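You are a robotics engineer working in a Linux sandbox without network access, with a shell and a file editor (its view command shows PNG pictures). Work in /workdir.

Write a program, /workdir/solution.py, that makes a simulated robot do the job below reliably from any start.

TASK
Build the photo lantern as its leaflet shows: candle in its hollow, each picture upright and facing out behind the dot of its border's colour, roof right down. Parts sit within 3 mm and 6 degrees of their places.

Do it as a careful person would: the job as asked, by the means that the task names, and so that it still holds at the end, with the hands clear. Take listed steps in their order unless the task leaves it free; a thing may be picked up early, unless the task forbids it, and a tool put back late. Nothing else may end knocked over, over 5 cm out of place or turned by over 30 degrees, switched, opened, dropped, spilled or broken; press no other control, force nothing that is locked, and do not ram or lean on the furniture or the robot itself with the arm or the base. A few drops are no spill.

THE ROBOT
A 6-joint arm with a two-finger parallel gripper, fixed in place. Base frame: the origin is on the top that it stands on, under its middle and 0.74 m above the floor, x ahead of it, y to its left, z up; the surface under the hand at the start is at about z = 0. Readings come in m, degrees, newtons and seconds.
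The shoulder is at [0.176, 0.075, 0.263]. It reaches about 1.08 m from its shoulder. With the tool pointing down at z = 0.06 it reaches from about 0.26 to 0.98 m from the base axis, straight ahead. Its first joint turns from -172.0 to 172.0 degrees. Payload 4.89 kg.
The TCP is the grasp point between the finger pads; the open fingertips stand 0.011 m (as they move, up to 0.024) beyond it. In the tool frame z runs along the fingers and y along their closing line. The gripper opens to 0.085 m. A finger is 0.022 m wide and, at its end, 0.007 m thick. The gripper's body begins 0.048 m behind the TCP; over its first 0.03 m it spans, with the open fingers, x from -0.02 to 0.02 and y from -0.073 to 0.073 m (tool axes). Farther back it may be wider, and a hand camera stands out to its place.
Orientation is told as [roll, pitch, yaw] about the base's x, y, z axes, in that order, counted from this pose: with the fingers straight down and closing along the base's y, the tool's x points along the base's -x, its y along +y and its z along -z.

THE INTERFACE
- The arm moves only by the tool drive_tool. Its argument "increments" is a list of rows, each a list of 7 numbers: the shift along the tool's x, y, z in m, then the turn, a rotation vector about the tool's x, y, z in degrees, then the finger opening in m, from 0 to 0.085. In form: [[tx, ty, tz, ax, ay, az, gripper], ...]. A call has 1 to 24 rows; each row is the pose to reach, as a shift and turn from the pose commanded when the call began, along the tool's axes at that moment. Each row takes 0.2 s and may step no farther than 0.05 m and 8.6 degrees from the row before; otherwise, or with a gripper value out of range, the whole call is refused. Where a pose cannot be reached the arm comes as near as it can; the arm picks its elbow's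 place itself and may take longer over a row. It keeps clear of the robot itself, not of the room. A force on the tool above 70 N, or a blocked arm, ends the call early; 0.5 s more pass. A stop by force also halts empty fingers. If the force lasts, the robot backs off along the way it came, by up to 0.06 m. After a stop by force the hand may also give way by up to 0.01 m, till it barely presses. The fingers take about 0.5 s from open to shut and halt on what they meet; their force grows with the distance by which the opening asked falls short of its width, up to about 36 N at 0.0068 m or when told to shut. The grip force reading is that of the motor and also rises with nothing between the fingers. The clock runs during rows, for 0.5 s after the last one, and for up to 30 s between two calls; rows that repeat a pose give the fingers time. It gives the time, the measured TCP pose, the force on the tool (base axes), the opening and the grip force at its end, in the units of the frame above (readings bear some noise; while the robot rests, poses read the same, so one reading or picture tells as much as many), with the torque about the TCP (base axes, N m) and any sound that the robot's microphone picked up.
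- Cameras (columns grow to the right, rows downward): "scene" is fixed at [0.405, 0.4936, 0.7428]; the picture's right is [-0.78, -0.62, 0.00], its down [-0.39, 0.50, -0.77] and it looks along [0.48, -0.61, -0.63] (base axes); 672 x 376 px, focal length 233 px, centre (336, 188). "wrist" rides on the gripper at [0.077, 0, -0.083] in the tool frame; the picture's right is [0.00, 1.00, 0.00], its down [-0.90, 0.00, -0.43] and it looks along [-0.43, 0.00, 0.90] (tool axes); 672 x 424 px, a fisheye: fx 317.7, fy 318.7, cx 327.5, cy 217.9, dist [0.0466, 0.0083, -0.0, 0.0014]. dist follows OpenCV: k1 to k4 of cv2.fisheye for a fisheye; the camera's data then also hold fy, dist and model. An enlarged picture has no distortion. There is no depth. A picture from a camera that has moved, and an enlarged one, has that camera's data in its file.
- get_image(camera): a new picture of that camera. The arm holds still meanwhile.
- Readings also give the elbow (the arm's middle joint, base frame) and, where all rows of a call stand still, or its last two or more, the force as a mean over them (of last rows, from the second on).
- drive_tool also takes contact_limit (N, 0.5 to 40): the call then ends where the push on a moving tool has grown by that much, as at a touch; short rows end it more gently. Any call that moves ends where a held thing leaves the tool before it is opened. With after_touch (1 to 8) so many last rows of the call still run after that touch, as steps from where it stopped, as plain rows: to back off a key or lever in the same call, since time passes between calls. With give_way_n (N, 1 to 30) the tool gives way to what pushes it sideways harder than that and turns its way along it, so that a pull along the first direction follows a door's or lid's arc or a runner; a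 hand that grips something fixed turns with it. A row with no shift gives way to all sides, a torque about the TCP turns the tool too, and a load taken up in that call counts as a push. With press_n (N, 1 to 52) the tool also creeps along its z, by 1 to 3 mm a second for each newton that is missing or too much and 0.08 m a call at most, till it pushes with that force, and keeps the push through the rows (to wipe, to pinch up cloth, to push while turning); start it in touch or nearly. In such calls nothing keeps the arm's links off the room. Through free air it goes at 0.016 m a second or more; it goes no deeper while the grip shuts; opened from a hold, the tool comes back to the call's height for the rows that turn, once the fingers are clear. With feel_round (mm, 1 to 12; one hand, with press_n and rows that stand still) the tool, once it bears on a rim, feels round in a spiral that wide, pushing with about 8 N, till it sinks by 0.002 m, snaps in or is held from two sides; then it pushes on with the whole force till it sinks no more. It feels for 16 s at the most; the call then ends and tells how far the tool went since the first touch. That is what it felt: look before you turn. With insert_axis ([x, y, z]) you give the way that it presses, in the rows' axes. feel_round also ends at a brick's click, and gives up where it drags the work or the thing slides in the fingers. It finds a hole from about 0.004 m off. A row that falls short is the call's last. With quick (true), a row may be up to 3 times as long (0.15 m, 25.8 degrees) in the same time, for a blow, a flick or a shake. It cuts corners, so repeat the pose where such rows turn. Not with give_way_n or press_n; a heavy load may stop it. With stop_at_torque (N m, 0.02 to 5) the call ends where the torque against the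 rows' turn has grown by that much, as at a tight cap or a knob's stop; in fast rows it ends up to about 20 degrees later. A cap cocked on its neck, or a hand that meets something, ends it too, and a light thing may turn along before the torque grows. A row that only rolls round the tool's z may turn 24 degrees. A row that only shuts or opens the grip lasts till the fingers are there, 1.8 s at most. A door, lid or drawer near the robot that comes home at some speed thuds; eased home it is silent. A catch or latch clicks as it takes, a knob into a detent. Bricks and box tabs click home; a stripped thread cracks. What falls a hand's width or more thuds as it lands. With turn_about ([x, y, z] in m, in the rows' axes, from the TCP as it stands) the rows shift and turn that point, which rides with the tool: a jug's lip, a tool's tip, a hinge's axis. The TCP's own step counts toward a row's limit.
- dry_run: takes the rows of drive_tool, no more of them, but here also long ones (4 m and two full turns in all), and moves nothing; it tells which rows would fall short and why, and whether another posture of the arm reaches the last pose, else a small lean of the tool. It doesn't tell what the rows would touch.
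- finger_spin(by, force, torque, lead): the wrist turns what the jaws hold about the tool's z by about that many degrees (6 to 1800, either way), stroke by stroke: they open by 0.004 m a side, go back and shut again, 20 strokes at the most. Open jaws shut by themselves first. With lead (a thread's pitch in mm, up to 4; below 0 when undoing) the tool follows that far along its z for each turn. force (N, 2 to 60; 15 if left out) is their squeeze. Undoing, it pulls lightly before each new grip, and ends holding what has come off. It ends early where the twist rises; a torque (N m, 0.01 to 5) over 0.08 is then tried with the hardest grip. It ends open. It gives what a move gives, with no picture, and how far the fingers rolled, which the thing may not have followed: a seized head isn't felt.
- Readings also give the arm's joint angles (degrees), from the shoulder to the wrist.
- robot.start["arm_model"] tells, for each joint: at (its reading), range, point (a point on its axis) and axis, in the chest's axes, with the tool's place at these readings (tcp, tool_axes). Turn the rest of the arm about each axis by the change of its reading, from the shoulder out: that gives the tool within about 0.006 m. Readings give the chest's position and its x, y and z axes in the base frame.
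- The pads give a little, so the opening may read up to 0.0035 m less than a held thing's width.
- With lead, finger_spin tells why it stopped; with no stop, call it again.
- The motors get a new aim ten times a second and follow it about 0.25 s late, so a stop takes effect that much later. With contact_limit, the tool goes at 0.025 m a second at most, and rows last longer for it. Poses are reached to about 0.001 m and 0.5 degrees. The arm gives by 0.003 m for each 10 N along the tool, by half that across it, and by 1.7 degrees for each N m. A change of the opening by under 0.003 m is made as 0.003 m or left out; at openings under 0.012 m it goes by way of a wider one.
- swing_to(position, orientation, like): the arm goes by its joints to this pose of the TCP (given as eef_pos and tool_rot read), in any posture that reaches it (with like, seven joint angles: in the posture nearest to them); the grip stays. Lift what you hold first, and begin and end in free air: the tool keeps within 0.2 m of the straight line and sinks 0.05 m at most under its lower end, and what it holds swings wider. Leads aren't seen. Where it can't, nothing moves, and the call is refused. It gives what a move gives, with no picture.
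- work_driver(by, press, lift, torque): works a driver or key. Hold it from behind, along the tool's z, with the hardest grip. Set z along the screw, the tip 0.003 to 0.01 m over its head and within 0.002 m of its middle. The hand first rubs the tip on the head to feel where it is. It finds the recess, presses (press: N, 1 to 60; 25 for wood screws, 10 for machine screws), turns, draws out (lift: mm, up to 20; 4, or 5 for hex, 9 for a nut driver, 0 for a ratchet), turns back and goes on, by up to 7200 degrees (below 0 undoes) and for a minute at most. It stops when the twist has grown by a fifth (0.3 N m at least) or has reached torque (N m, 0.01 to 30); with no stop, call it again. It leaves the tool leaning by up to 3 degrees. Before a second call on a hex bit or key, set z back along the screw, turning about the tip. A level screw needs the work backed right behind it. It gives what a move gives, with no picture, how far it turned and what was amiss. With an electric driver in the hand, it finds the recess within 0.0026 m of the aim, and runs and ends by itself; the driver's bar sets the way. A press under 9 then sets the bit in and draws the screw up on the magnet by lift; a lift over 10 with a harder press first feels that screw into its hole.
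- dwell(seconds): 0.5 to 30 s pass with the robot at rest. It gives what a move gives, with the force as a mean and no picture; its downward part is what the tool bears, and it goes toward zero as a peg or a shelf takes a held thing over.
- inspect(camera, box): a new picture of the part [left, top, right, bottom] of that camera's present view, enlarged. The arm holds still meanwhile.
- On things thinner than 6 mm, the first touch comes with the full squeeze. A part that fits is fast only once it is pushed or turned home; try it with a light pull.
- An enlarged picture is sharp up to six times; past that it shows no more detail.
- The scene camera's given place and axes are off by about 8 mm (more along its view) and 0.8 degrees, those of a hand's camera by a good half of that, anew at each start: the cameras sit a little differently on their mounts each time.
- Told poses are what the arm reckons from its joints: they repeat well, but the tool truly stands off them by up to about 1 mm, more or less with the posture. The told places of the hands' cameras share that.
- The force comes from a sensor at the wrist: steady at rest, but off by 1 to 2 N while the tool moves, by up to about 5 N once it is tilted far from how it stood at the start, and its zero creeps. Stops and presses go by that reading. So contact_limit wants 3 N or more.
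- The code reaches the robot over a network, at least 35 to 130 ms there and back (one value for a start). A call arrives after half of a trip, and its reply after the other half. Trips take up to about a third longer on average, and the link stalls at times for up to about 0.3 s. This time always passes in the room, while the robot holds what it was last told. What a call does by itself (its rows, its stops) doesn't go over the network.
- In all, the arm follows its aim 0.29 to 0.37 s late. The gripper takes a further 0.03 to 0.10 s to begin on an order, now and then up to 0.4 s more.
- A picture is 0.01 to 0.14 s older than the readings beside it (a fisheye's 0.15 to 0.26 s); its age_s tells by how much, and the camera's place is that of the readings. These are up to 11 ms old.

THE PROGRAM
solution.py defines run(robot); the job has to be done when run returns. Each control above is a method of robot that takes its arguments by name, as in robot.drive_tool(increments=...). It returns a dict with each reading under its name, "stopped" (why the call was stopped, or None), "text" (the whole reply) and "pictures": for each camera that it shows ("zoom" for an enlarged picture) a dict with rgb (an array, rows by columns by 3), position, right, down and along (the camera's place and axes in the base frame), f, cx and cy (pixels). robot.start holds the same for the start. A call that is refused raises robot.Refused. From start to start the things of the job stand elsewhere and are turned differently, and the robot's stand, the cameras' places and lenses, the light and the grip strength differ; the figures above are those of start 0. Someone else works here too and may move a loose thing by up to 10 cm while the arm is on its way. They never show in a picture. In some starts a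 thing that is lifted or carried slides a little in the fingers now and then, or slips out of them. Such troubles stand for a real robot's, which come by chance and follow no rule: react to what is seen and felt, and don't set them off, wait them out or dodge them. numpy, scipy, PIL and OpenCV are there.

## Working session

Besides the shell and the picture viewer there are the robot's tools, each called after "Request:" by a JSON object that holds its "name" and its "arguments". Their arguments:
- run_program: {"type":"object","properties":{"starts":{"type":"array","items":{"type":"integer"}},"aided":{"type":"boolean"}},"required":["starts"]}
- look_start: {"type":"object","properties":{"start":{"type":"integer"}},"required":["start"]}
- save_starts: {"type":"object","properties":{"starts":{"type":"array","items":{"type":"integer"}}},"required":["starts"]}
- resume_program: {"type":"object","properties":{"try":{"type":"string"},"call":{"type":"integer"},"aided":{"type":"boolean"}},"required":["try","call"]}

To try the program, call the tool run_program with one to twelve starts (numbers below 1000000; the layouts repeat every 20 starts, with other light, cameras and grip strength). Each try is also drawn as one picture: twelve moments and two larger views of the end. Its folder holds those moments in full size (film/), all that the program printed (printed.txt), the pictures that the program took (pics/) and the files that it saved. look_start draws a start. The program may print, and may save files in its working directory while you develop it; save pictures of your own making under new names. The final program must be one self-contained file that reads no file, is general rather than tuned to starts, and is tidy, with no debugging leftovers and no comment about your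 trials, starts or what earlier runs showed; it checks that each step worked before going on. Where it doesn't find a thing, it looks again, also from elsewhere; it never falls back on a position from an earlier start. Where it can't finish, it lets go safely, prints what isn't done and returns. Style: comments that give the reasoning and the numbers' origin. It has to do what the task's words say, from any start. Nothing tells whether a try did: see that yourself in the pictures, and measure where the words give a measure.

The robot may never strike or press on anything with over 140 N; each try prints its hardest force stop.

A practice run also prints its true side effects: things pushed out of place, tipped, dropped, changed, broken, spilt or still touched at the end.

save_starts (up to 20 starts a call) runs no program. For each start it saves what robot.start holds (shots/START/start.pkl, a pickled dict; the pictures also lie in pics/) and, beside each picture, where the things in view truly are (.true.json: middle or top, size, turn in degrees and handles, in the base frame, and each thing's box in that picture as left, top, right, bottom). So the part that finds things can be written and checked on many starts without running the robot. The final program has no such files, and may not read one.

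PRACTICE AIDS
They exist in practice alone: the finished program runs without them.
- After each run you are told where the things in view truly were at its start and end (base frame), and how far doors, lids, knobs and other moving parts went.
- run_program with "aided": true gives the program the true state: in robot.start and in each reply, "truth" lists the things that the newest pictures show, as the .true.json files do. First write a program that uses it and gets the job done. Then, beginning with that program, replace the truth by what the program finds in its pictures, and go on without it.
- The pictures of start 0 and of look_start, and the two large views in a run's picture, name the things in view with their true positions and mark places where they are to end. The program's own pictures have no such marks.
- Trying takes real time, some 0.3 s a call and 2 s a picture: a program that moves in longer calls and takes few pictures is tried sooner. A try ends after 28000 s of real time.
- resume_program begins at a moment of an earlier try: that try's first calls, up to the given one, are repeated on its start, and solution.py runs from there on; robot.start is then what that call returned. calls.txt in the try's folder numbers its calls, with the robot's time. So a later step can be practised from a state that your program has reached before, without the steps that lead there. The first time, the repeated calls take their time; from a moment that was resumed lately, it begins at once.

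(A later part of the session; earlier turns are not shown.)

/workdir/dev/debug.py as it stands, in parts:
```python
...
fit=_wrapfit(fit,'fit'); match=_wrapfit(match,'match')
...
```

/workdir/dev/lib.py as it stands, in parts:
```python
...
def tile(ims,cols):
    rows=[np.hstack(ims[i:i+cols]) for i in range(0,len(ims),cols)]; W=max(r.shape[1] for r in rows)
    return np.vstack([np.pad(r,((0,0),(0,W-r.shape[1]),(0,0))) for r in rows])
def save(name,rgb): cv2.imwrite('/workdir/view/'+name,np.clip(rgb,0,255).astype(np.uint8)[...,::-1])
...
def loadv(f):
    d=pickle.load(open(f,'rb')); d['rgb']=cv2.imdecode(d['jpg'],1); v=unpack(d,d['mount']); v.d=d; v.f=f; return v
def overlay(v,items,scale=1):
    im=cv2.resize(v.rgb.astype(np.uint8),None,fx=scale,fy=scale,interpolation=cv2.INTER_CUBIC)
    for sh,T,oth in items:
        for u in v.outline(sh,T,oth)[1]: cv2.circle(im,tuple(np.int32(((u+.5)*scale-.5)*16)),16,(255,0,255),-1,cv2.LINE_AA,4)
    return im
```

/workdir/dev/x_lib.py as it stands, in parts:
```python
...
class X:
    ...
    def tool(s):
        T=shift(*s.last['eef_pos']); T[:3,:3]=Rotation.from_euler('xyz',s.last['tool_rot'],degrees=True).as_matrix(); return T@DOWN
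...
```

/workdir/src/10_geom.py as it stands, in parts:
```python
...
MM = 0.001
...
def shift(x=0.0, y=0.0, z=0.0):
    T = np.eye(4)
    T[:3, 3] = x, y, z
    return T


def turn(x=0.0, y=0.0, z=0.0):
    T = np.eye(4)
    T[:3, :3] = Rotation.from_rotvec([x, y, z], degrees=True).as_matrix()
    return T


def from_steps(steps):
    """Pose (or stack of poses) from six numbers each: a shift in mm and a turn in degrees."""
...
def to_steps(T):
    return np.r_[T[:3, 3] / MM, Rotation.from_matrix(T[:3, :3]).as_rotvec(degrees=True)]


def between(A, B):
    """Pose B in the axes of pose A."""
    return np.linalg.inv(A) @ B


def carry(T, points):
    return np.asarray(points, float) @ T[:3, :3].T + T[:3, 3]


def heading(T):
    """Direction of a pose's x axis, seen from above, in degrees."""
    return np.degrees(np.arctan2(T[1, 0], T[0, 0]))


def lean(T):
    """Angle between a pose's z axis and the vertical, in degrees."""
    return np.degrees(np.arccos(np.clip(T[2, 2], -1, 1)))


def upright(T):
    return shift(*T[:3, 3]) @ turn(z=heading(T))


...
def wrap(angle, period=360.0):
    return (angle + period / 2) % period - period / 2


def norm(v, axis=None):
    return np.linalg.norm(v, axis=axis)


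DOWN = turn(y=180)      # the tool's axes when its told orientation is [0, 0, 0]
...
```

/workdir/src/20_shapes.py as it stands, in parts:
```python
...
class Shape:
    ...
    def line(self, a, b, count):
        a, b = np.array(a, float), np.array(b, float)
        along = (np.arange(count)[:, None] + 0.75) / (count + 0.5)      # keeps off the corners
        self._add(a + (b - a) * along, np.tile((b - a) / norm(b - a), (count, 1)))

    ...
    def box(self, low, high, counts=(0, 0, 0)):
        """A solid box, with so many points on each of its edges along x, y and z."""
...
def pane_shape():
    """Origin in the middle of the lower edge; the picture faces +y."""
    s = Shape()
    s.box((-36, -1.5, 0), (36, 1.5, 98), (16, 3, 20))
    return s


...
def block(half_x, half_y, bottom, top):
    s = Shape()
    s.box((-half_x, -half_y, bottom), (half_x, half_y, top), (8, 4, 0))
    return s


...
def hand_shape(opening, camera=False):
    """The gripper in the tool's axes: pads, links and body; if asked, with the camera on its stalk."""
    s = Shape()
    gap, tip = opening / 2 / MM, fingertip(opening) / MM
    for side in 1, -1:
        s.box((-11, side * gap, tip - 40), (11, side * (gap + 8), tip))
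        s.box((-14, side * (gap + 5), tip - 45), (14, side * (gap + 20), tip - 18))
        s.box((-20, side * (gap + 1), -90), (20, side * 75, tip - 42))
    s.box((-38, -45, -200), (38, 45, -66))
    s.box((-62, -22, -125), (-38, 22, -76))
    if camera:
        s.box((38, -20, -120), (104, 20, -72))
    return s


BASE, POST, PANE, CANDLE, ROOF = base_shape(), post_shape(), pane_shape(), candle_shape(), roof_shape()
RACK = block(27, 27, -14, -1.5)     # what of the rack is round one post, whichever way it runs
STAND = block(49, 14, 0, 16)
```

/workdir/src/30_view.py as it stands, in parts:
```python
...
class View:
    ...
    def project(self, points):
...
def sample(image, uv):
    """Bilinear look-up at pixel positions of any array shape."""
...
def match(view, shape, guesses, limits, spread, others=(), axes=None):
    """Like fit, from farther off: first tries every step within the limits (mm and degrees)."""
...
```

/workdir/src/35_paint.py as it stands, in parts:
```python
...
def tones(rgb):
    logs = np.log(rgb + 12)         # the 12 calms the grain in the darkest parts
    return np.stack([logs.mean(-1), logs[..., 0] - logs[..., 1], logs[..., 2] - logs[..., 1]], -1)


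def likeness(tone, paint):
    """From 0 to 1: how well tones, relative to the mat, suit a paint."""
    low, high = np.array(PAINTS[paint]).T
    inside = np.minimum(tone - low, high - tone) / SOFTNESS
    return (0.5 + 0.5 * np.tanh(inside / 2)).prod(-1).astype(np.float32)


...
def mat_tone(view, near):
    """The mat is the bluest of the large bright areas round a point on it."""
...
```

View /workdir/view/a.png

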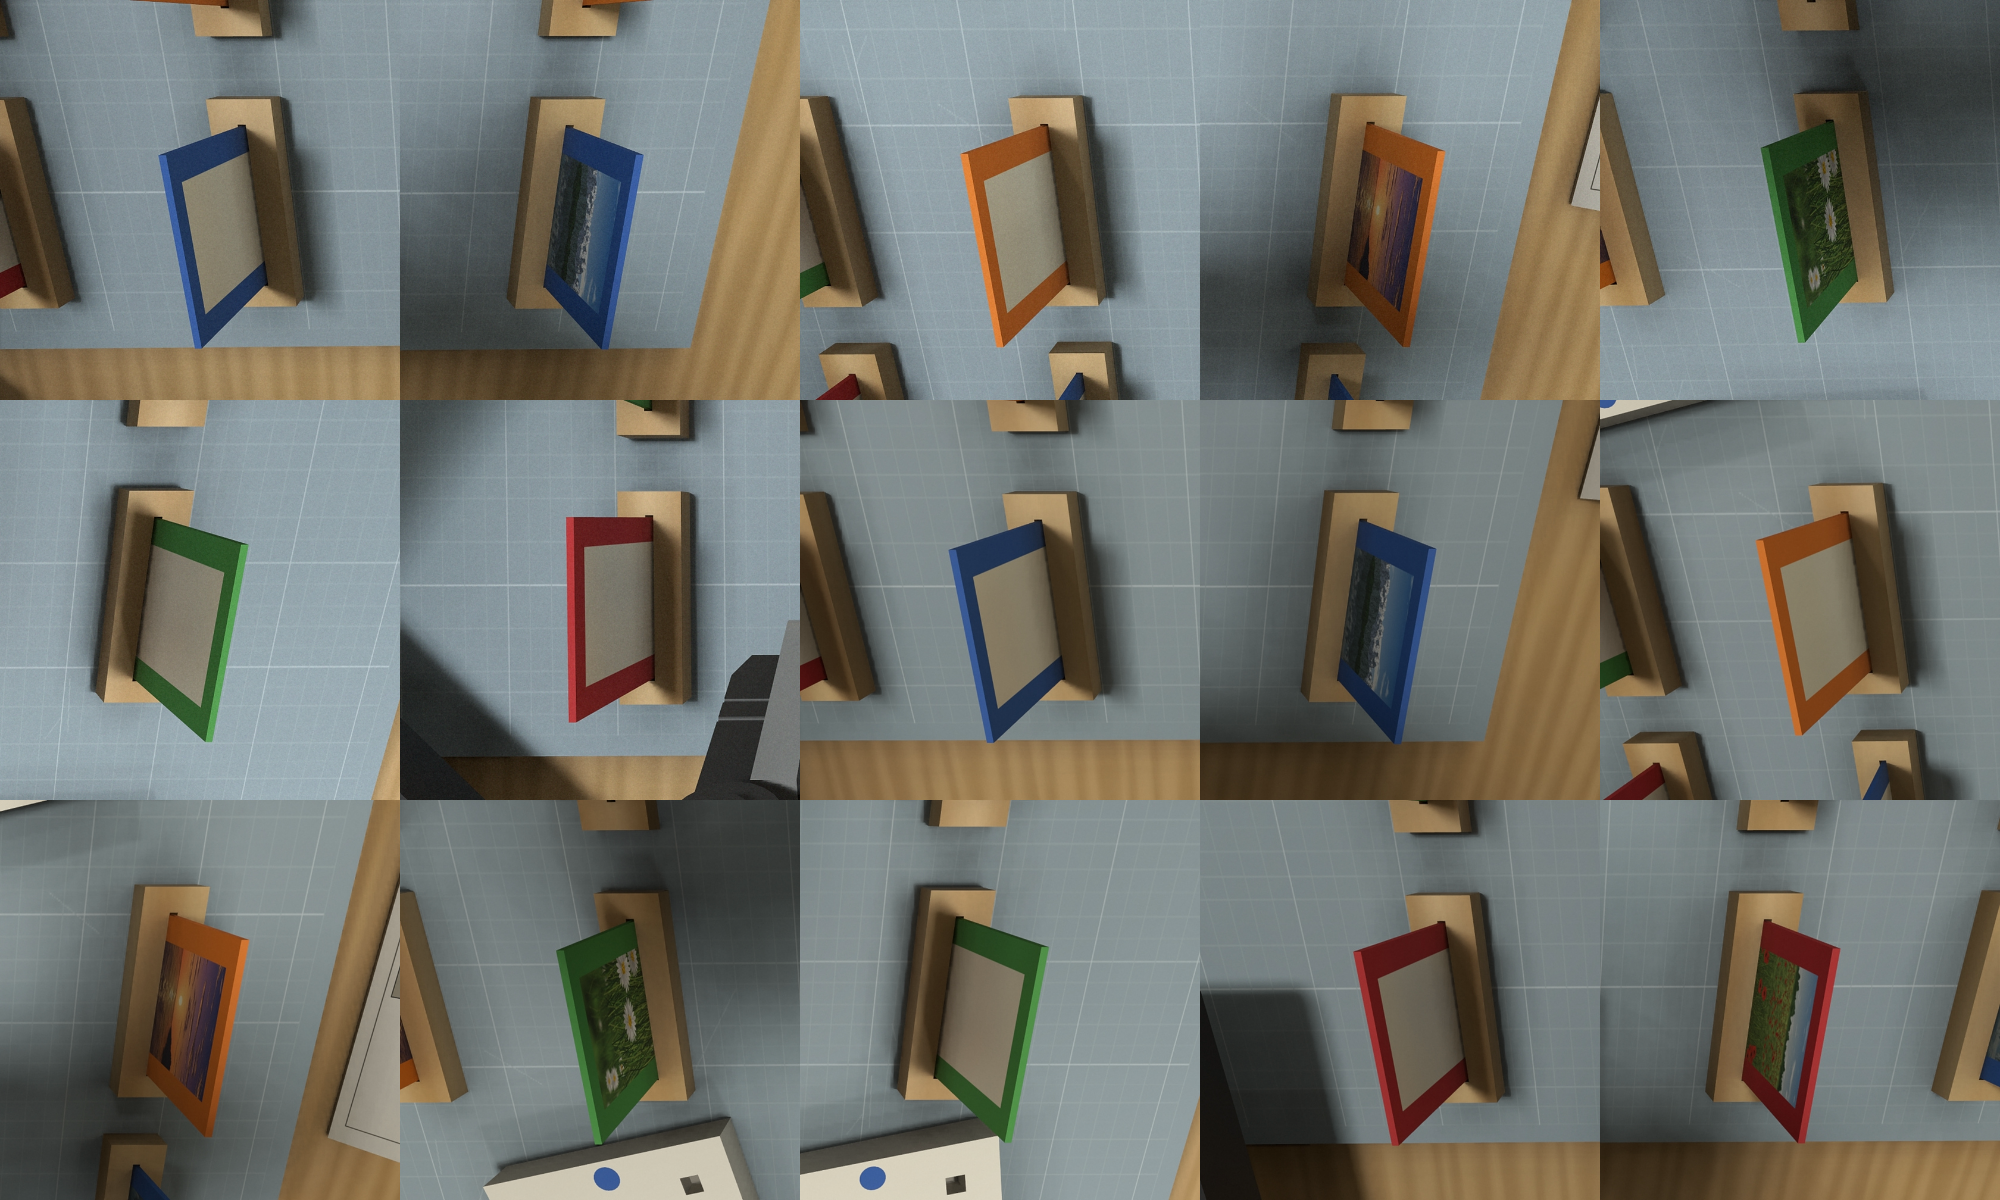

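```bash
cd /workdir; cat > dev/t9.py <<'E'
exec(open('/workdir/dev/lib.py').read())
TN={'blue':'lake','orange':'sunset','green':'daisy','red':'poppy'}
def oblique(s):
    vs=[loadv(f) for f in sorted(glob.glob(f'/workdir/runs/019_start{s}/v*.pkl'))]
    for v in vs:
        if v.d['by'][1]=='close_up' and v.d['by'][2]=='experiment' and v.d['state']['held'] is None and v.tool[2,3]>.28:
            ps=[p for p in v.d['state']['parts'] if 'pane' in p['name']]
            p=min(ps,key=lambda p:norm(v.project(carry(p['pose'],[0,0,.05]))-v.size/2))
            t=[t for t in v.d['truth'] if TN[p['name'].split()[0]] in t['name']][0]
            yield v,p,t
if __name__=='__main__':
  ims=[]
  for v,p,t in list(oblique(0))+list(oblique(5)):
    S,sh=match(v,STAND,[p['pose']],[14,14,0,0,0,6],[2,2,.3,.1,.1,1],[(PANE,p['pose'])])
    P,sh2=match(v,PANE,[S],[2,2,0,2,0,0],[2,1,.3,1.5,.1,1],[(STAND,S)])
    print(p['name'],'%.2f %.2f'%(sh,sh2),to_steps(between(S,P)),(carry(P,[0,0,.049])-t['centre'])*1000)
    side=np.sign((v.eye-P[:3,3])@P[:3,1]); x,z=np.meshgrid(np.arange(-40,40,.25),np.arange(102,0,-.25))
    im=sample(v.rgb,v.project(carry(P,np.stack([x,0*x+side*1.5,z],-1)*MM)))*1.5
    im[::40,::4]=255; im[::4,::40]=255; ims.append(im)
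  save('a.png',tile(ims[:12],6))
E
python3 dev/t9.py
```

```text
blue pane 0.90 0.71 [ 1.27  0.34  0.05 -1.68  0.04  0.2 ] [-1.03  1.12  0.  ]
blue pane 0.86 0.74 [ 1.67  0.28 -0.01 -1.26  0.05  0.33] [-1.28  0.99 -0.02]
orange pane 0.86 0.70 [ 1.08  0.86  0.13 -1.41 -0.01  0.14] [-1.34  0.78  0.09]
orange pane 0.86 0.80 [ 1.67  0.3   0.06 -1.34  0.04  0.28] [-1.3   0.55  0.06]
green pane 0.86 0.71 [-1.7   0.5   0.05 -1.52 -0.01 -0.19] [0.57 0.38 0.04]
green pane 0.76 0.85 [ 0.63 -0.08  0.04 -2.3  -0.08 -0.17] [ 0.85 -0.02 -0.03]
red pane 1.00 0.81 [ 1.48  0.15  0.1  -1.89  0.13  0.33] [-0.31 -0.77  0.07]
blue pane 0.83 0.69 [ 1.56 -0.2   0.1  -1.77  0.04 -0.25] [-1.02  1.36  0.07]
blue pane 0.86 0.69 [ 1.55  0.09 -0.08 -1.24  0.02  0.38] [-0.63  2.12 -0.09]
orange pane 0.86 0.65 [ 1.44  0.17 -0.03 -1.59  0.   -0.07] [-0.78  1.05 -0.05]
orange pane 0.89 0.72 [ 1.59  0.11 -0.14 -1.33  0.02  0.37] [-0.48  1.48 -0.15]
green pane 0.75 0.78 [-1.19 -0.59  0.17 -2.    0.09  0.04] [-0.39  0.35  0.15]
green pane 0.86 0.74 [ 1.99  0.97  0.02 -1.57 -0.   -0.07] [-0.81  1.04  0.01]
red pane 0.86 0.83 [ 1.33  0.39  0.1  -1.61  0.08  0.13] [-1.33  2.03  0.08]
red pane 0.86 0.82 [ 1.61  0.32  0.05 -1.16 -0.01  0.37] [-0.15  2.64  0.05]
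```

View /workdir/view/a.png

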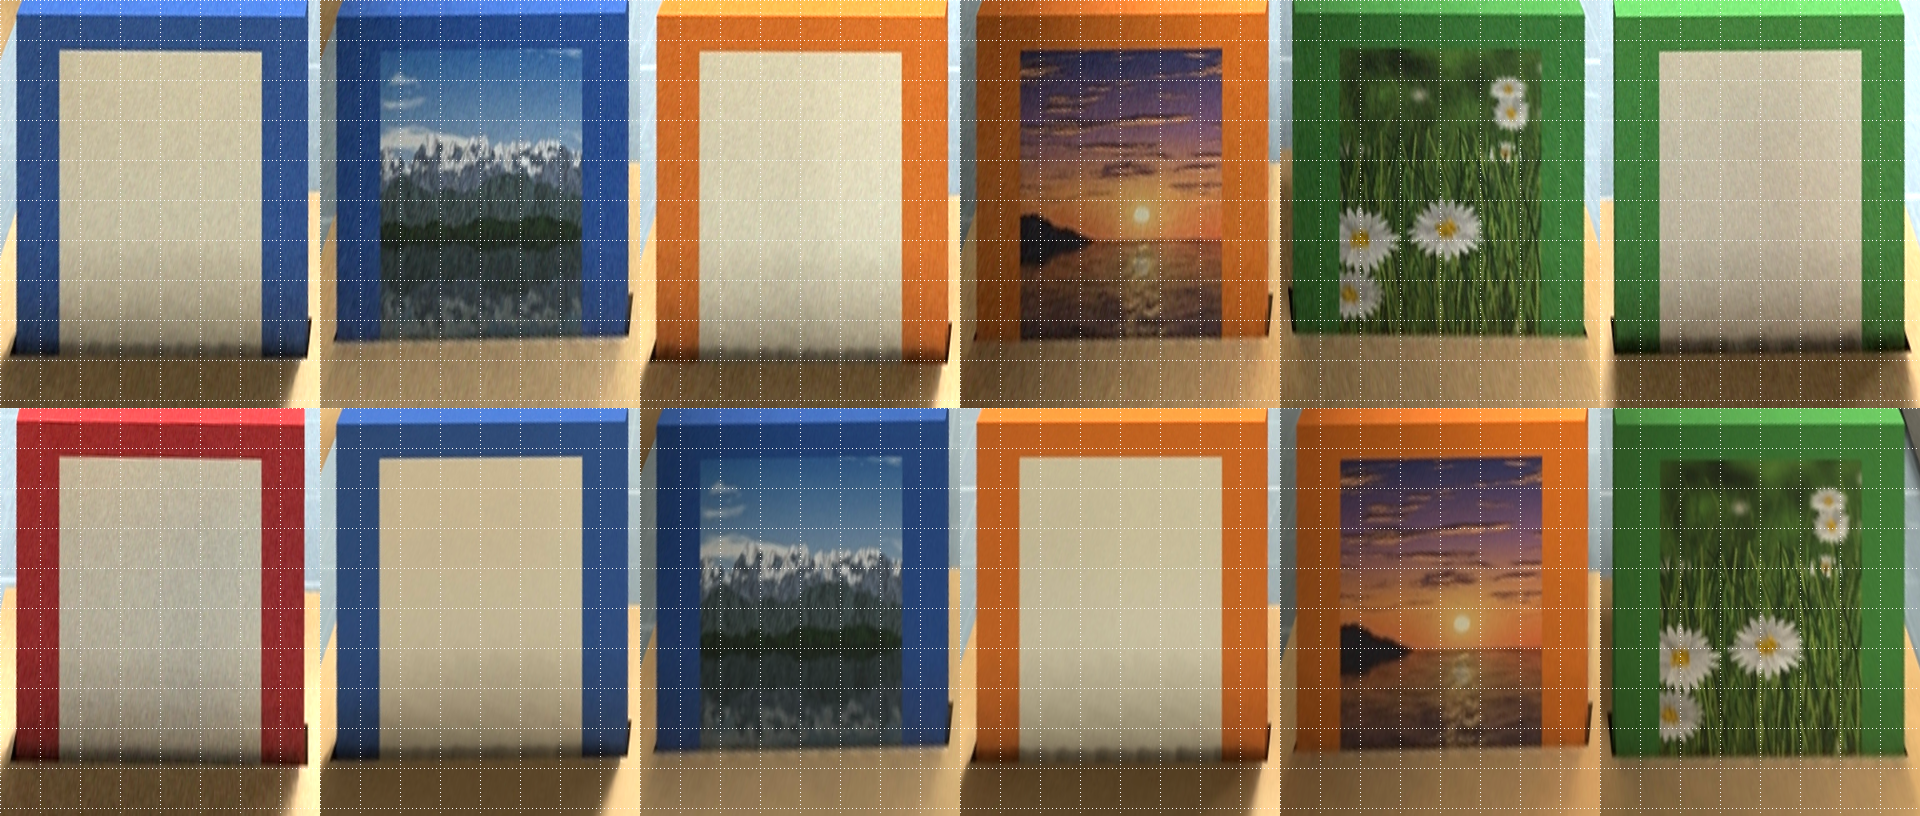

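```bash
cd /workdir; python3 - <<'E'
p='src/20_shapes.py'; s=open(p).read()
s=s.replace("""    s.box((-36, -1.5, 0), (36, 1.5, 98), (16, 3, 20))
""","""    s.box((-36, -1.5, 0), (36, 1.5, 98), (12, 6, 14))
    for y, side in itertools.product((-1.5, 1.5), (-1, 1)):     # the border's inner edge, on both faces
        s.line((25.3 * side, y, 8.5), (25.3 * side, y, 89.5), 12)
        s.line((-25.3, y, 49 + 40.5 * side), (25.3, y, 49 + 40.5 * side), 8)
""")
open(p,'w').write(s)
E
cat > dev/t10.py <<'E'
__name__='x'
exec(open('/workdir/dev/t9.py').read())
ims=[];E=[]
for s in range(8):
  for v,p,t in oblique(s):
    P,sh2=match(v,PANE,[p['pose']],[14,14,0,0,0,6],[2,2,.3,1.5,.1,1],[(STAND,p['pose'])])
    P,sh2=fit(v,PANE,P,[2,2,.3,1.5,.1,1],[(STAND,upright(P))])
    e=(carry(P,[0,0,.049])-t['centre'])@P[:3,:3]*1000
    E.append([*e,sh2,np.degrees(P[2,1]),wrap(heading(P)-t['yaw'],180)])
    if s in(0,5):
        x,y=np.meshgrid(np.arange(-55,55,.2),np.arange(20,-20,-.2))
        im=sample(v.rgb,v.project(carry(upright(P),np.stack([x,y,0*x+16],-1)*MM)))*1.3
        im[::50,::4]=255; im[::4,25::50]=255; ims.append(im)
E=np.array(E); print(E.mean(0),E.std(0),E.min(0),E.max(0),sep='\n')
save('a.png',tile(ims[:15],3))
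E
python3 dev/t10.py
```

```text
[-0.24  0.27  0.11  0.8  -1.79  0.1 ]
[0.48 0.81 0.14 0.06 0.25 0.25]
[-1.29 -1.54 -0.28  0.7  -2.39 -0.51]
[ 0.76  2.37  0.39  0.92 -1.29  0.54]
```

View /workdir/view/a.png

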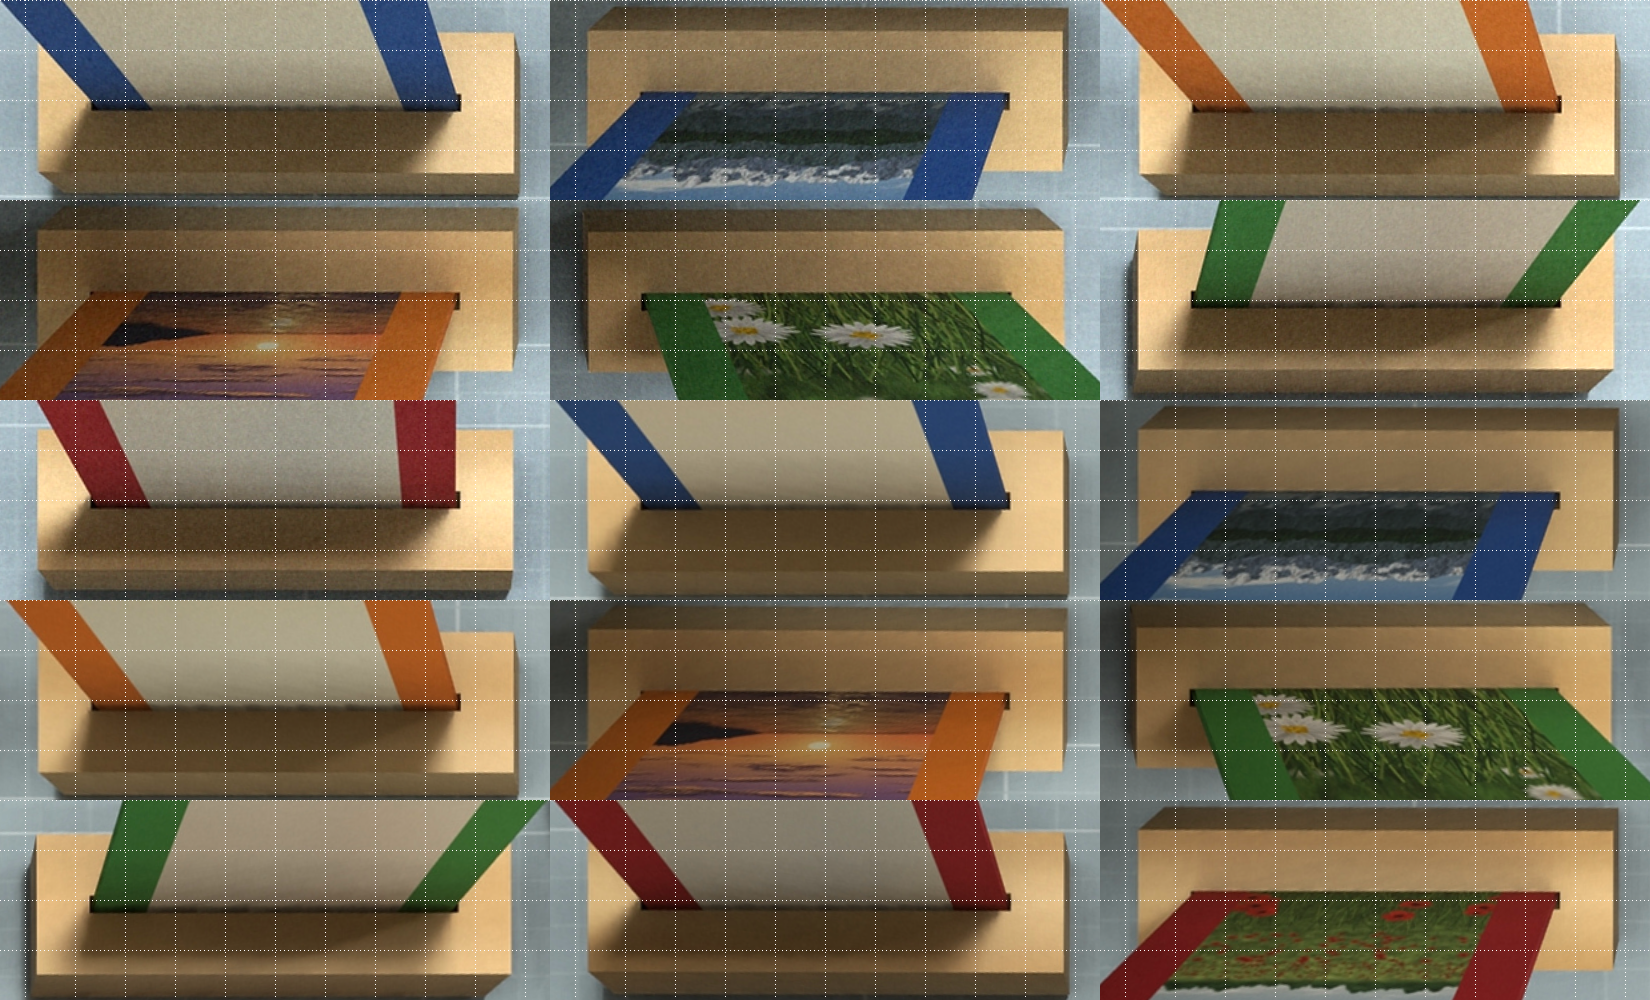

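```bash
cd /workdir; python3 - <<'E'
p='src/20_shapes.py'; s=open(p).read()
s=s.replace("STAND = block(49, 14, 0, 16)","STAND = block(47.5, 14, 0, 16)")
s=s.replace("s.box((-20, side * (gap + 1), -90), (20, side * 75, tip - 42))","s.box((-20, side * (gap + 5), -90), (20, side * 75, tip - 42))")
open(p,'w').write(s)
E
cat > dev/t11.py <<'E'
exec(open('/workdir/dev/lib.py').read())
import copy
TN={'blue':'lake','orange':'sunset','green':'daisy','red':'poppy'}
ims=[];E=[]
for s in range(8):
    vs=[loadv(f) for f in sorted(glob.glob(f'/workdir/runs/019_start{s}/v*.pkl'))]
    sv=[v for v in vs if v.d['by'][2]=='survey']; base=sv[-1].d['state']['builder']['base']
    ref=np.median([mat_tone(v,base[:3,3]) for v in sv],0)
    for v in vs:
        S=v.d['state']
        if not S or S['held'] is None or v.tool[2,3]<.2: continue
        p=S['parts'][S['held']]; col=p['name'].split()[0]; t=[t for t in v.d['truth'] if TN[col] in t['name']][0]
        g=S['builder']['grip'].copy()
        st=to_steps(between(turn(z=180 if g[1,1]<0 else 0)@DOWN,g)); 
        R=turn(z=180 if g[1,1]<0 else 0)@DOWN
        g=R@from_steps(st*[1,0,1,0,1,0])
        guess=v.tool@g; ax=guess@shift(z=.088)
        c=copy.copy(v); c.rgb=np.repeat(100*likeness(tones(v.rgb)-ref,col)[...,None],3,2)
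        P,sh=match(c,PANE,[ax@shift(z=-.095)],[0,0,10,0,4,0],[.3,.3,3,.2,1,.3],(),ax)
        P2,sh2=fit(v,PANE,P,[.3,.3,1,.2,.5,.3],(),ax,reach=.6*MM)
        e=lambda P:(carry(P,[0,0,.049])-t['centre'])@P[:3,:3]*1000
        print(s,col,'pitch %3.0f'%(180-lean(v.tool)),'move',to_steps(between(ax,P2@np.linalg.inv(guess)@ax))[[0,1,2,4]],'%.2f %.2f'%(sh,sh2),'err',e(P)[[0,2]],e(P2),t['tilt'],'%.1f'%lean(P2))
        E.append(e(P2)); k=int(v.project(carry(v.tool,[0,0,.03]))[0]); ims.append(cv2.resize(np.hstack([overlay(v,[(PANE,P2,())])[:,max(0,k-35):k+35],2.5*c.rgb[:,max(0,k-25):k+25]]),(120,640)))
E=np.array(E); print(E.mean(0),E.std(0))
save('a.png',tile(ims[::2],16))
E
python3 dev/t11.py
```

```text
Traceback (most recent call last):
  File "/workdir/dev/t11.py", line 7, in <module>
    sv=[v for v in vs if v.d['by'][2]=='survey']; base=sv[-1].d['state']['builder']['base']
                                                       ~~^^^^
IndexError: list index out of range
```

View /workdir/view/a.png

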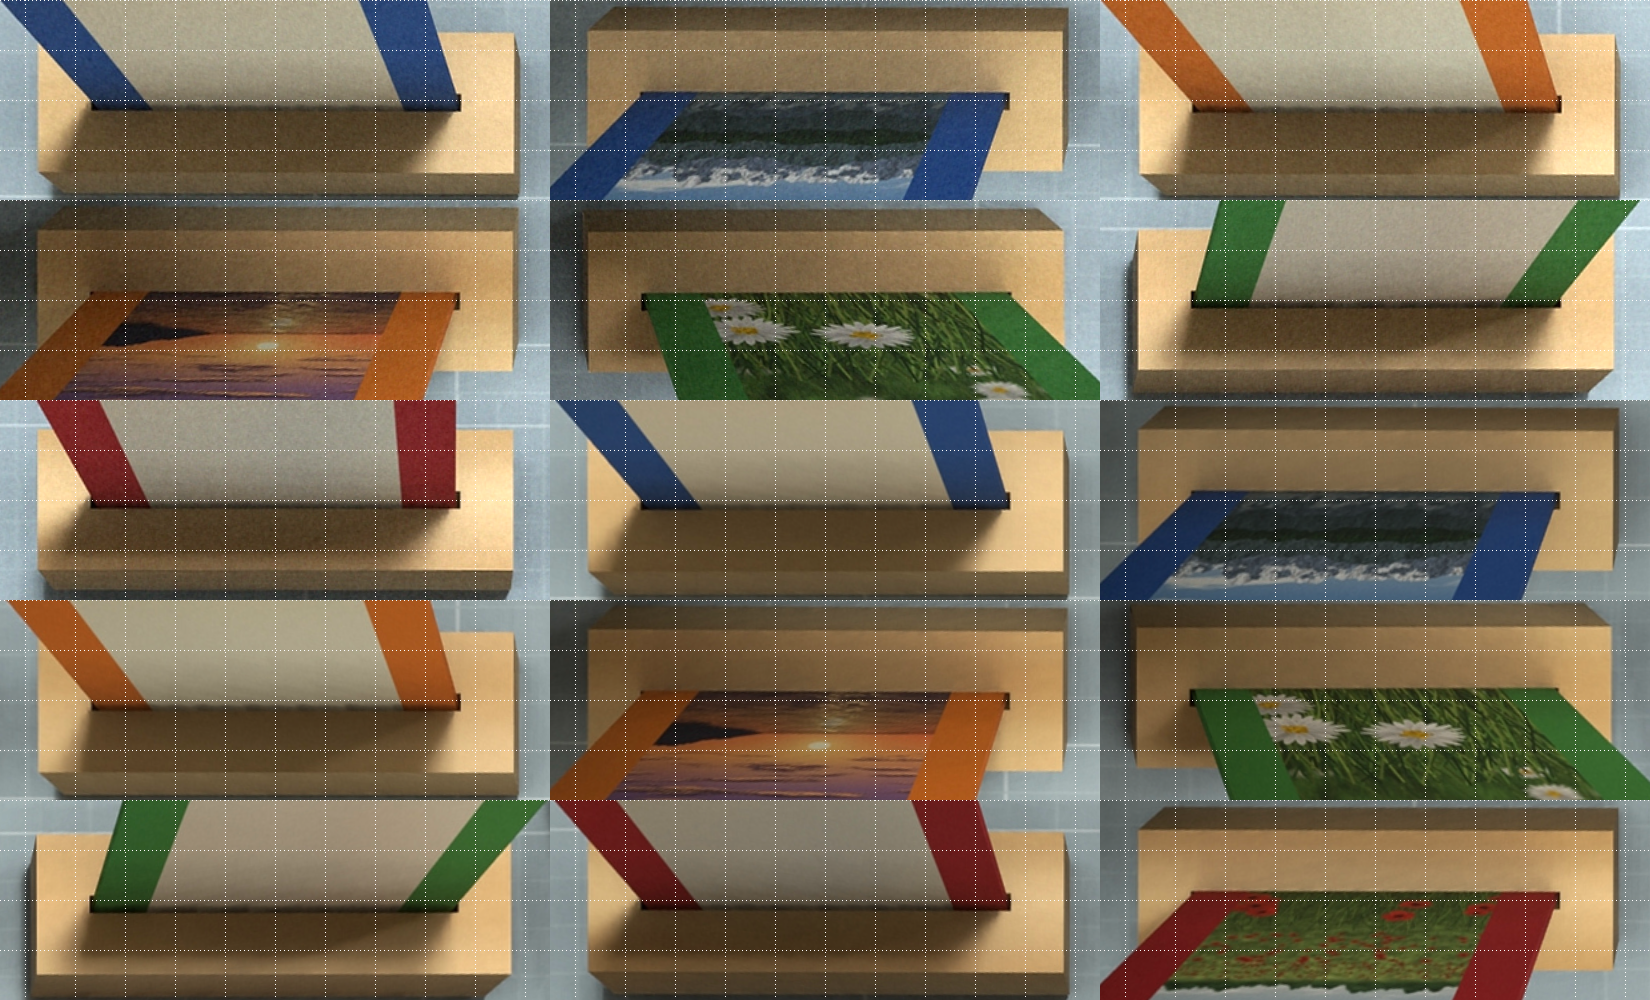

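```bash
cd /workdir; sed -i "s/v.d\['by'\]\[2\]=='survey'/'survey' in v.d['by']/" dev/t11.py; python3 dev/t11.py
```

```text
0 blue pitch   0 move [ 0.02 -0.15 -3.92 -0.29] 0.56 0.79 err [0.02 2.3 ] [ 0.14 -0.6   2.58] 0 0.7
0 blue pitch   0 move [-0.08 -0.21 -4.93 -0.22] 0.56 0.84 err [-0.52  1.53] [-0.45  0.12  1.67] 0 0.1
0 orange pitch   0 move [ 0.   -0.24  1.    0.39] 0.49 0.83 err [-0.57  0.8 ] [-0.61 -0.26  0.8 ] 0 0.6
0 orange pitch   0 move [-0.02 -0.26  0.94  0.39] 0.55 0.87 err [-0.25  0.23] [-0.11 -0.43  0.54] 0 0.6
0 green pitch   0 move [-0.09  0.38  0.65 -0.24] 0.46 0.77 err [ 0.25 -0.33] [ 0.04 -0.11 -0.05] 0 0.2
0 green pitch   0 move [-0.33  0.35  0.96 -0.38] 0.49 0.82 err [ 0.34 -0.16] [-0.07  0.01  0.47] 0 0.4
0 red pitch  24 move [ 0.1  -0.11 -2.97 -3.66] 0.59 0.71 err [1.6  2.29] [ 1.57 -0.19  2.53] 2 4.1
0 red pitch  24 move [-0.4  -0.33 -7.88 -0.09] 0.52 0.66 err [-0.86 -2.83] [-0.89 -0.44 -2.98] 2 0.1
1 blue pitch   0 move [ -0.19   0.37 -12.3    1.57] 0.72 0.89 err [-0.96 -6.88] [-0.78 -0.51 -7.12] 1 1.2
1 blue pitch   0 move [ -0.35   0.39 -14.42   1.78] 0.78 0.90 err [-0.98 -9.43] [-0.9  -0.52 -8.83] 0 1.8
1 orange pitch   0 move [  0.28   0.47 -15.23  -2.34] 0.66 0.67 err [  1.23 -15.71] [  1.09   0.56 -15.85] 0 2.4
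1 orange pitch   0 move [  0.26   0.51 -15.85  -2.45] 0.65 0.86 err [  1.26 -16.23] [  1.15   0.42 -16.28] 0 2.5
1 green pitch   0 move [ -0.31   0.21 -14.21   1.8 ] 0.70 0.83 err [-0.76 -8.37] [-0.64  0.17 -8.11] 0 2.1
1 green pitch   1 move [ -0.24   0.15 -14.89   1.94] 0.71 0.77 err [-0.87 -9.24] [-0.74 -0.36 -9.4 ] 1 2.4
1 red pitch   1 move [ -0.19  -0.01 -14.37   1.42] 0.78 0.78 err [-0.62 -7.72] [-0.59 -0.23 -7.78] 1 1.3
1 red pitch   0 move [ -0.21  -0.   -14.78   1.47] 0.78 0.73 err [-1.12 -8.63] [-1.08  0.34 -8.69] 0 1.9
2 blue pitch   0 move [ -0.32   0.03 -15.96   2.73] 0.53 0.67 err [ -1.02 -15.84] [ -0.83   0.41 -15.87] 0 3.2
2 blue pitch   1 move [ -0.19   0.01 -13.31   2.42] 0.51 0.60 err [ -0.99 -13.7 ] [ -0.77   0.55 -14.02] 0 2.4
2 orange pitch   1 move [ -0.24   0.04 -16.09   2.98] 0.53 0.67 err [ -1.43 -15.78] [ -1.2   -0.47 -16.41] 0 2.7
2 orange pitch   0 move [ -0.36   0.02 -16.1    2.91] 0.53 0.59 err [ -0.96 -16.71] [ -0.8    0.32 -16.71] 0 3.0
2 green pitch   0 move [ -0.29   0.04 -15.28   2.68] 0.57 0.73 err [ -1.84 -15.97] [ -1.72   0.41 -16.13] 0 2.4
2 green pitch   1 move [ -0.13   0.01 -15.59   2.84] 0.55 0.69 err [ -1.09 -16.37] [ -0.98   0.15 -16.3 ] 1 3.1
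2 red pitch   0 move [ -0.21   0.04 -17.53   3.25] 0.57 0.71 err [ -0.9 -18.3] [ -0.69   0.12 -18.13] 0 3.4
2 red pitch   1 move [ -0.42   0.02 -15.54   2.79] 0.55 0.65 err [ -1.65 -15.68] [ -1.59  -0.03 -15.98] 1 2.3
3 blue pitch   0 move [ -0.2   -0.31 -13.52   1.89] 0.76 0.85 err [ -0.9  -10.27] [ -0.77  -0.05 -10.33] 0 2.1
3 blue pitch   0 move [ -0.25  -0.33 -11.75   1.54] 0.79 0.86 err [-0.81 -8.91] [-0.7  -0.32 -8.86] 0 1.5
3 orange pitch   0 move [  0.28   0.33 -16.95  -1.72] 0.79 0.87 err [  1.72 -11.  ] [  1.66   0.29 -10.99] 0 1.7
3 orange pitch   0 move [ 0.08  0.21 -7.2  -0.21] 0.74 0.94 err [0.47 0.25] [ 0.46  0.44 -0.31] 0 0.2
3 green pitch   1 move [-0.19 -0.23 -2.26  0.88] 0.79 0.77 err [-0.44 -2.46] [-0.4   0.08 -2.76] 1 0.8
3 green pitch   0 move [-0.05 -0.15  0.51  0.49] 0.75 0.68 err [ 0.09 -0.76] [ 0.21  0.13 -0.48] 0 0.7
3 red pitch  24 move [ 0.06 -0.28 -2.4  -1.28] 0.74 0.72 err [-0.29  0.25] [-0.32 -0.13  0.63] 2 1.6
3 red pitch  24 move [ 0.07 -0.28 -2.38 -1.28] 0.72 0.72 err [-0.17  0.34] [-0.35 -0.73  0.44] 2 1.3
4 blue pitch   0 move [-0.13  0.09 -1.06  0.12] 0.45 0.71 err [-0.1  -0.94] [-0.06  0.52 -0.86] 0 0.2
4 blue pitch   0 move [ 0.02  0.04 -0.72  0.18] 0.46 0.67 err [-0.46 -0.74] [-0.34 -0.11 -0.51] 0 0.3
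4 orange pitch   0 move [-0.12  0.03  0.27  0.28] 0.44 0.70 err [ 0.2  -0.39] [ 0.41 -0.18  0.08] 0 0.5
4 orange pitch   0 move [-0.13 -0.02  0.22  0.28] 0.43 0.71 err [-0.68 -0.72] [-0.49  0.03 -0.28] 0 0.0
4 green pitch   1 move [-0.11  0.    0.11 -0.37] 0.45 0.70 err [ 0.35 -0.96] [ 0.11 -0.23 -0.59] 0 0.3
4 green pitch   0 move [ 0.04 -0.08  0.05 -0.27] 0.46 0.69 err [ 0.03 -0.7 ] [-0.22  0.11 -0.15] 0 0.3
4 red pitch  24 move [0.27 0.12 0.83 0.16] 0.62 0.75 err [ 0.04 -0.28] [0.21 0.09 0.04] 1 0.7
4 red pitch  24 move [0.23 0.11 0.76 0.13] 0.57 0.75 err [-0.67 -0.38] [-0.52  0.01  0.17] 1 0.3
5 blue pitch   0 move [ -0.36  -0.33 -16.71   3.03] 0.47 0.80 err [ -1.27 -16.94] [ -1.15   0.05 -17.04] 0 3.1
5 blue pitch   0 move [ -0.43  -0.29 -18.82   3.33] 0.53 0.73 err [ -1.5 -18.9] [ -1.4   -0.06 -18.77] 0 3.4
5 orange pitch   0 move [-0.1  -0.27 -6.94  0.74] 0.53 0.53 err [-0.44 -1.23] [-0.3  -0.79 -1.34] 0 0.9
5 orange pitch   0 move [ -0.33  -0.37 -16.78   2.11] 0.50 0.82 err [ -0.6 -11. ] [ -0.6   -0.26 -10.99] 0 1.8
5 green pitch   0 move [  0.36   0.25 -19.03  -2.99] 0.47 0.73 err [  0.51 -19.16] [  0.41   0.48 -19.72] 0 3.0
5 green pitch   1 move [  0.45   0.29 -17.85  -2.74] 0.51 0.67 err [  1.32 -18.3 ] [  1.3    0.58 -18.07] 1 2.8
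5 red pitch   0 move [ -0.34  -0.36 -14.79   2.57] 0.55 0.76 err [ -1.73 -15.68] [ -1.67  -0.28 -15.74] 0 2.5
5 red pitch   0 move [ -0.33  -0.37 -14.88   2.59] 0.61 0.86 err [ -1.64 -15.57] [ -1.56  -0.26 -15.62] 0 2.7
6 blue pitch   0 move [-0.09  0.07  0.63  0.79] 0.59 0.55 err [-0.65 -0.03] [-0.46 -0.22  0.52] 0 0.6
6 blue pitch   0 move [-0.21 -0.02 -7.45  2.16] 0.59 0.61 err [-1.38 -7.42] [-1.25 -0.11 -7.47] 0 2.4
6 orange pitch   0 move [0.01 0.02 0.44 0.07] 0.67 0.61 err [-0.65 -0.62] [-0.46 -0.27 -0.26] 0 0.6
6 orange pitch   0 move [-0.17  0.02 -7.39  1.32] 0.53 0.60 err [-1.62 -7.62] [-1.52  0.06 -7.82] 0 1.4
6 green pitch   0 move [  0.22  -0.04 -19.32  -3.3 ] 0.57 0.69 err [  2.   -19.05] [  1.77   0.11 -19.78] 1 3.6
6 green pitch   1 move [  0.37  -0.01 -16.4   -2.72] 0.55 0.63 err [  2.18 -17.11] [  2.07  -0.23 -16.97] 1 2.3
6 red pitch   0 move [ -0.21   0.01 -10.33   2.51] 0.51 0.58 err [ -1.54 -10.42] [ -1.42   0.33 -11.06] 0 2.7
6 red pitch   0 move [ -0.35   0.09 -17.7    3.67] 0.53 0.65 err [ -1.08 -17.81] [ -0.97   0.03 -18.22] 0 3.8
7 blue pitch   1 move [ -0.42  -0.08 -16.51   3.62] 0.53 0.56 err [ -1.36 -17.49] [ -1.16   0.29 -17.43] 1 3.8
7 blue pitch   0 move [-0.26 -0.09 -9.92  2.55] 0.49 0.60 err [ -1.58 -10.43] [ -1.35  -0.03 -10.65] 0 2.3
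7 green pitch   0 move [ -0.33  -0.13 -13.42   2.62] 0.51 0.59 err [ -2.14 -14.24] [ -2.03  -0.24 -14.28] 0 2.7
7 green pitch   1 move [ -0.42  -0.1  -18.24   3.4 ] 0.53 0.67 err [ -1.82 -18.54] [ -1.71  -0.33 -18.6 ] 1 3.3
7 red pitch   0 move [ -0.34   0.01 -16.2    3.01] 0.57 0.61 err [ -1.99 -16.9 ] [ -1.94   0.08 -16.97] 1 2.9
7 red pitch   1 move [ -0.39  -0.09 -15.72   2.88] 0.59 0.56 err [ -1.94 -15.43] [ -1.88  -0.59 -15.48] 1 2.8
[-0.48 -0.04 -8.59] [0.94 0.33 7.54]
```

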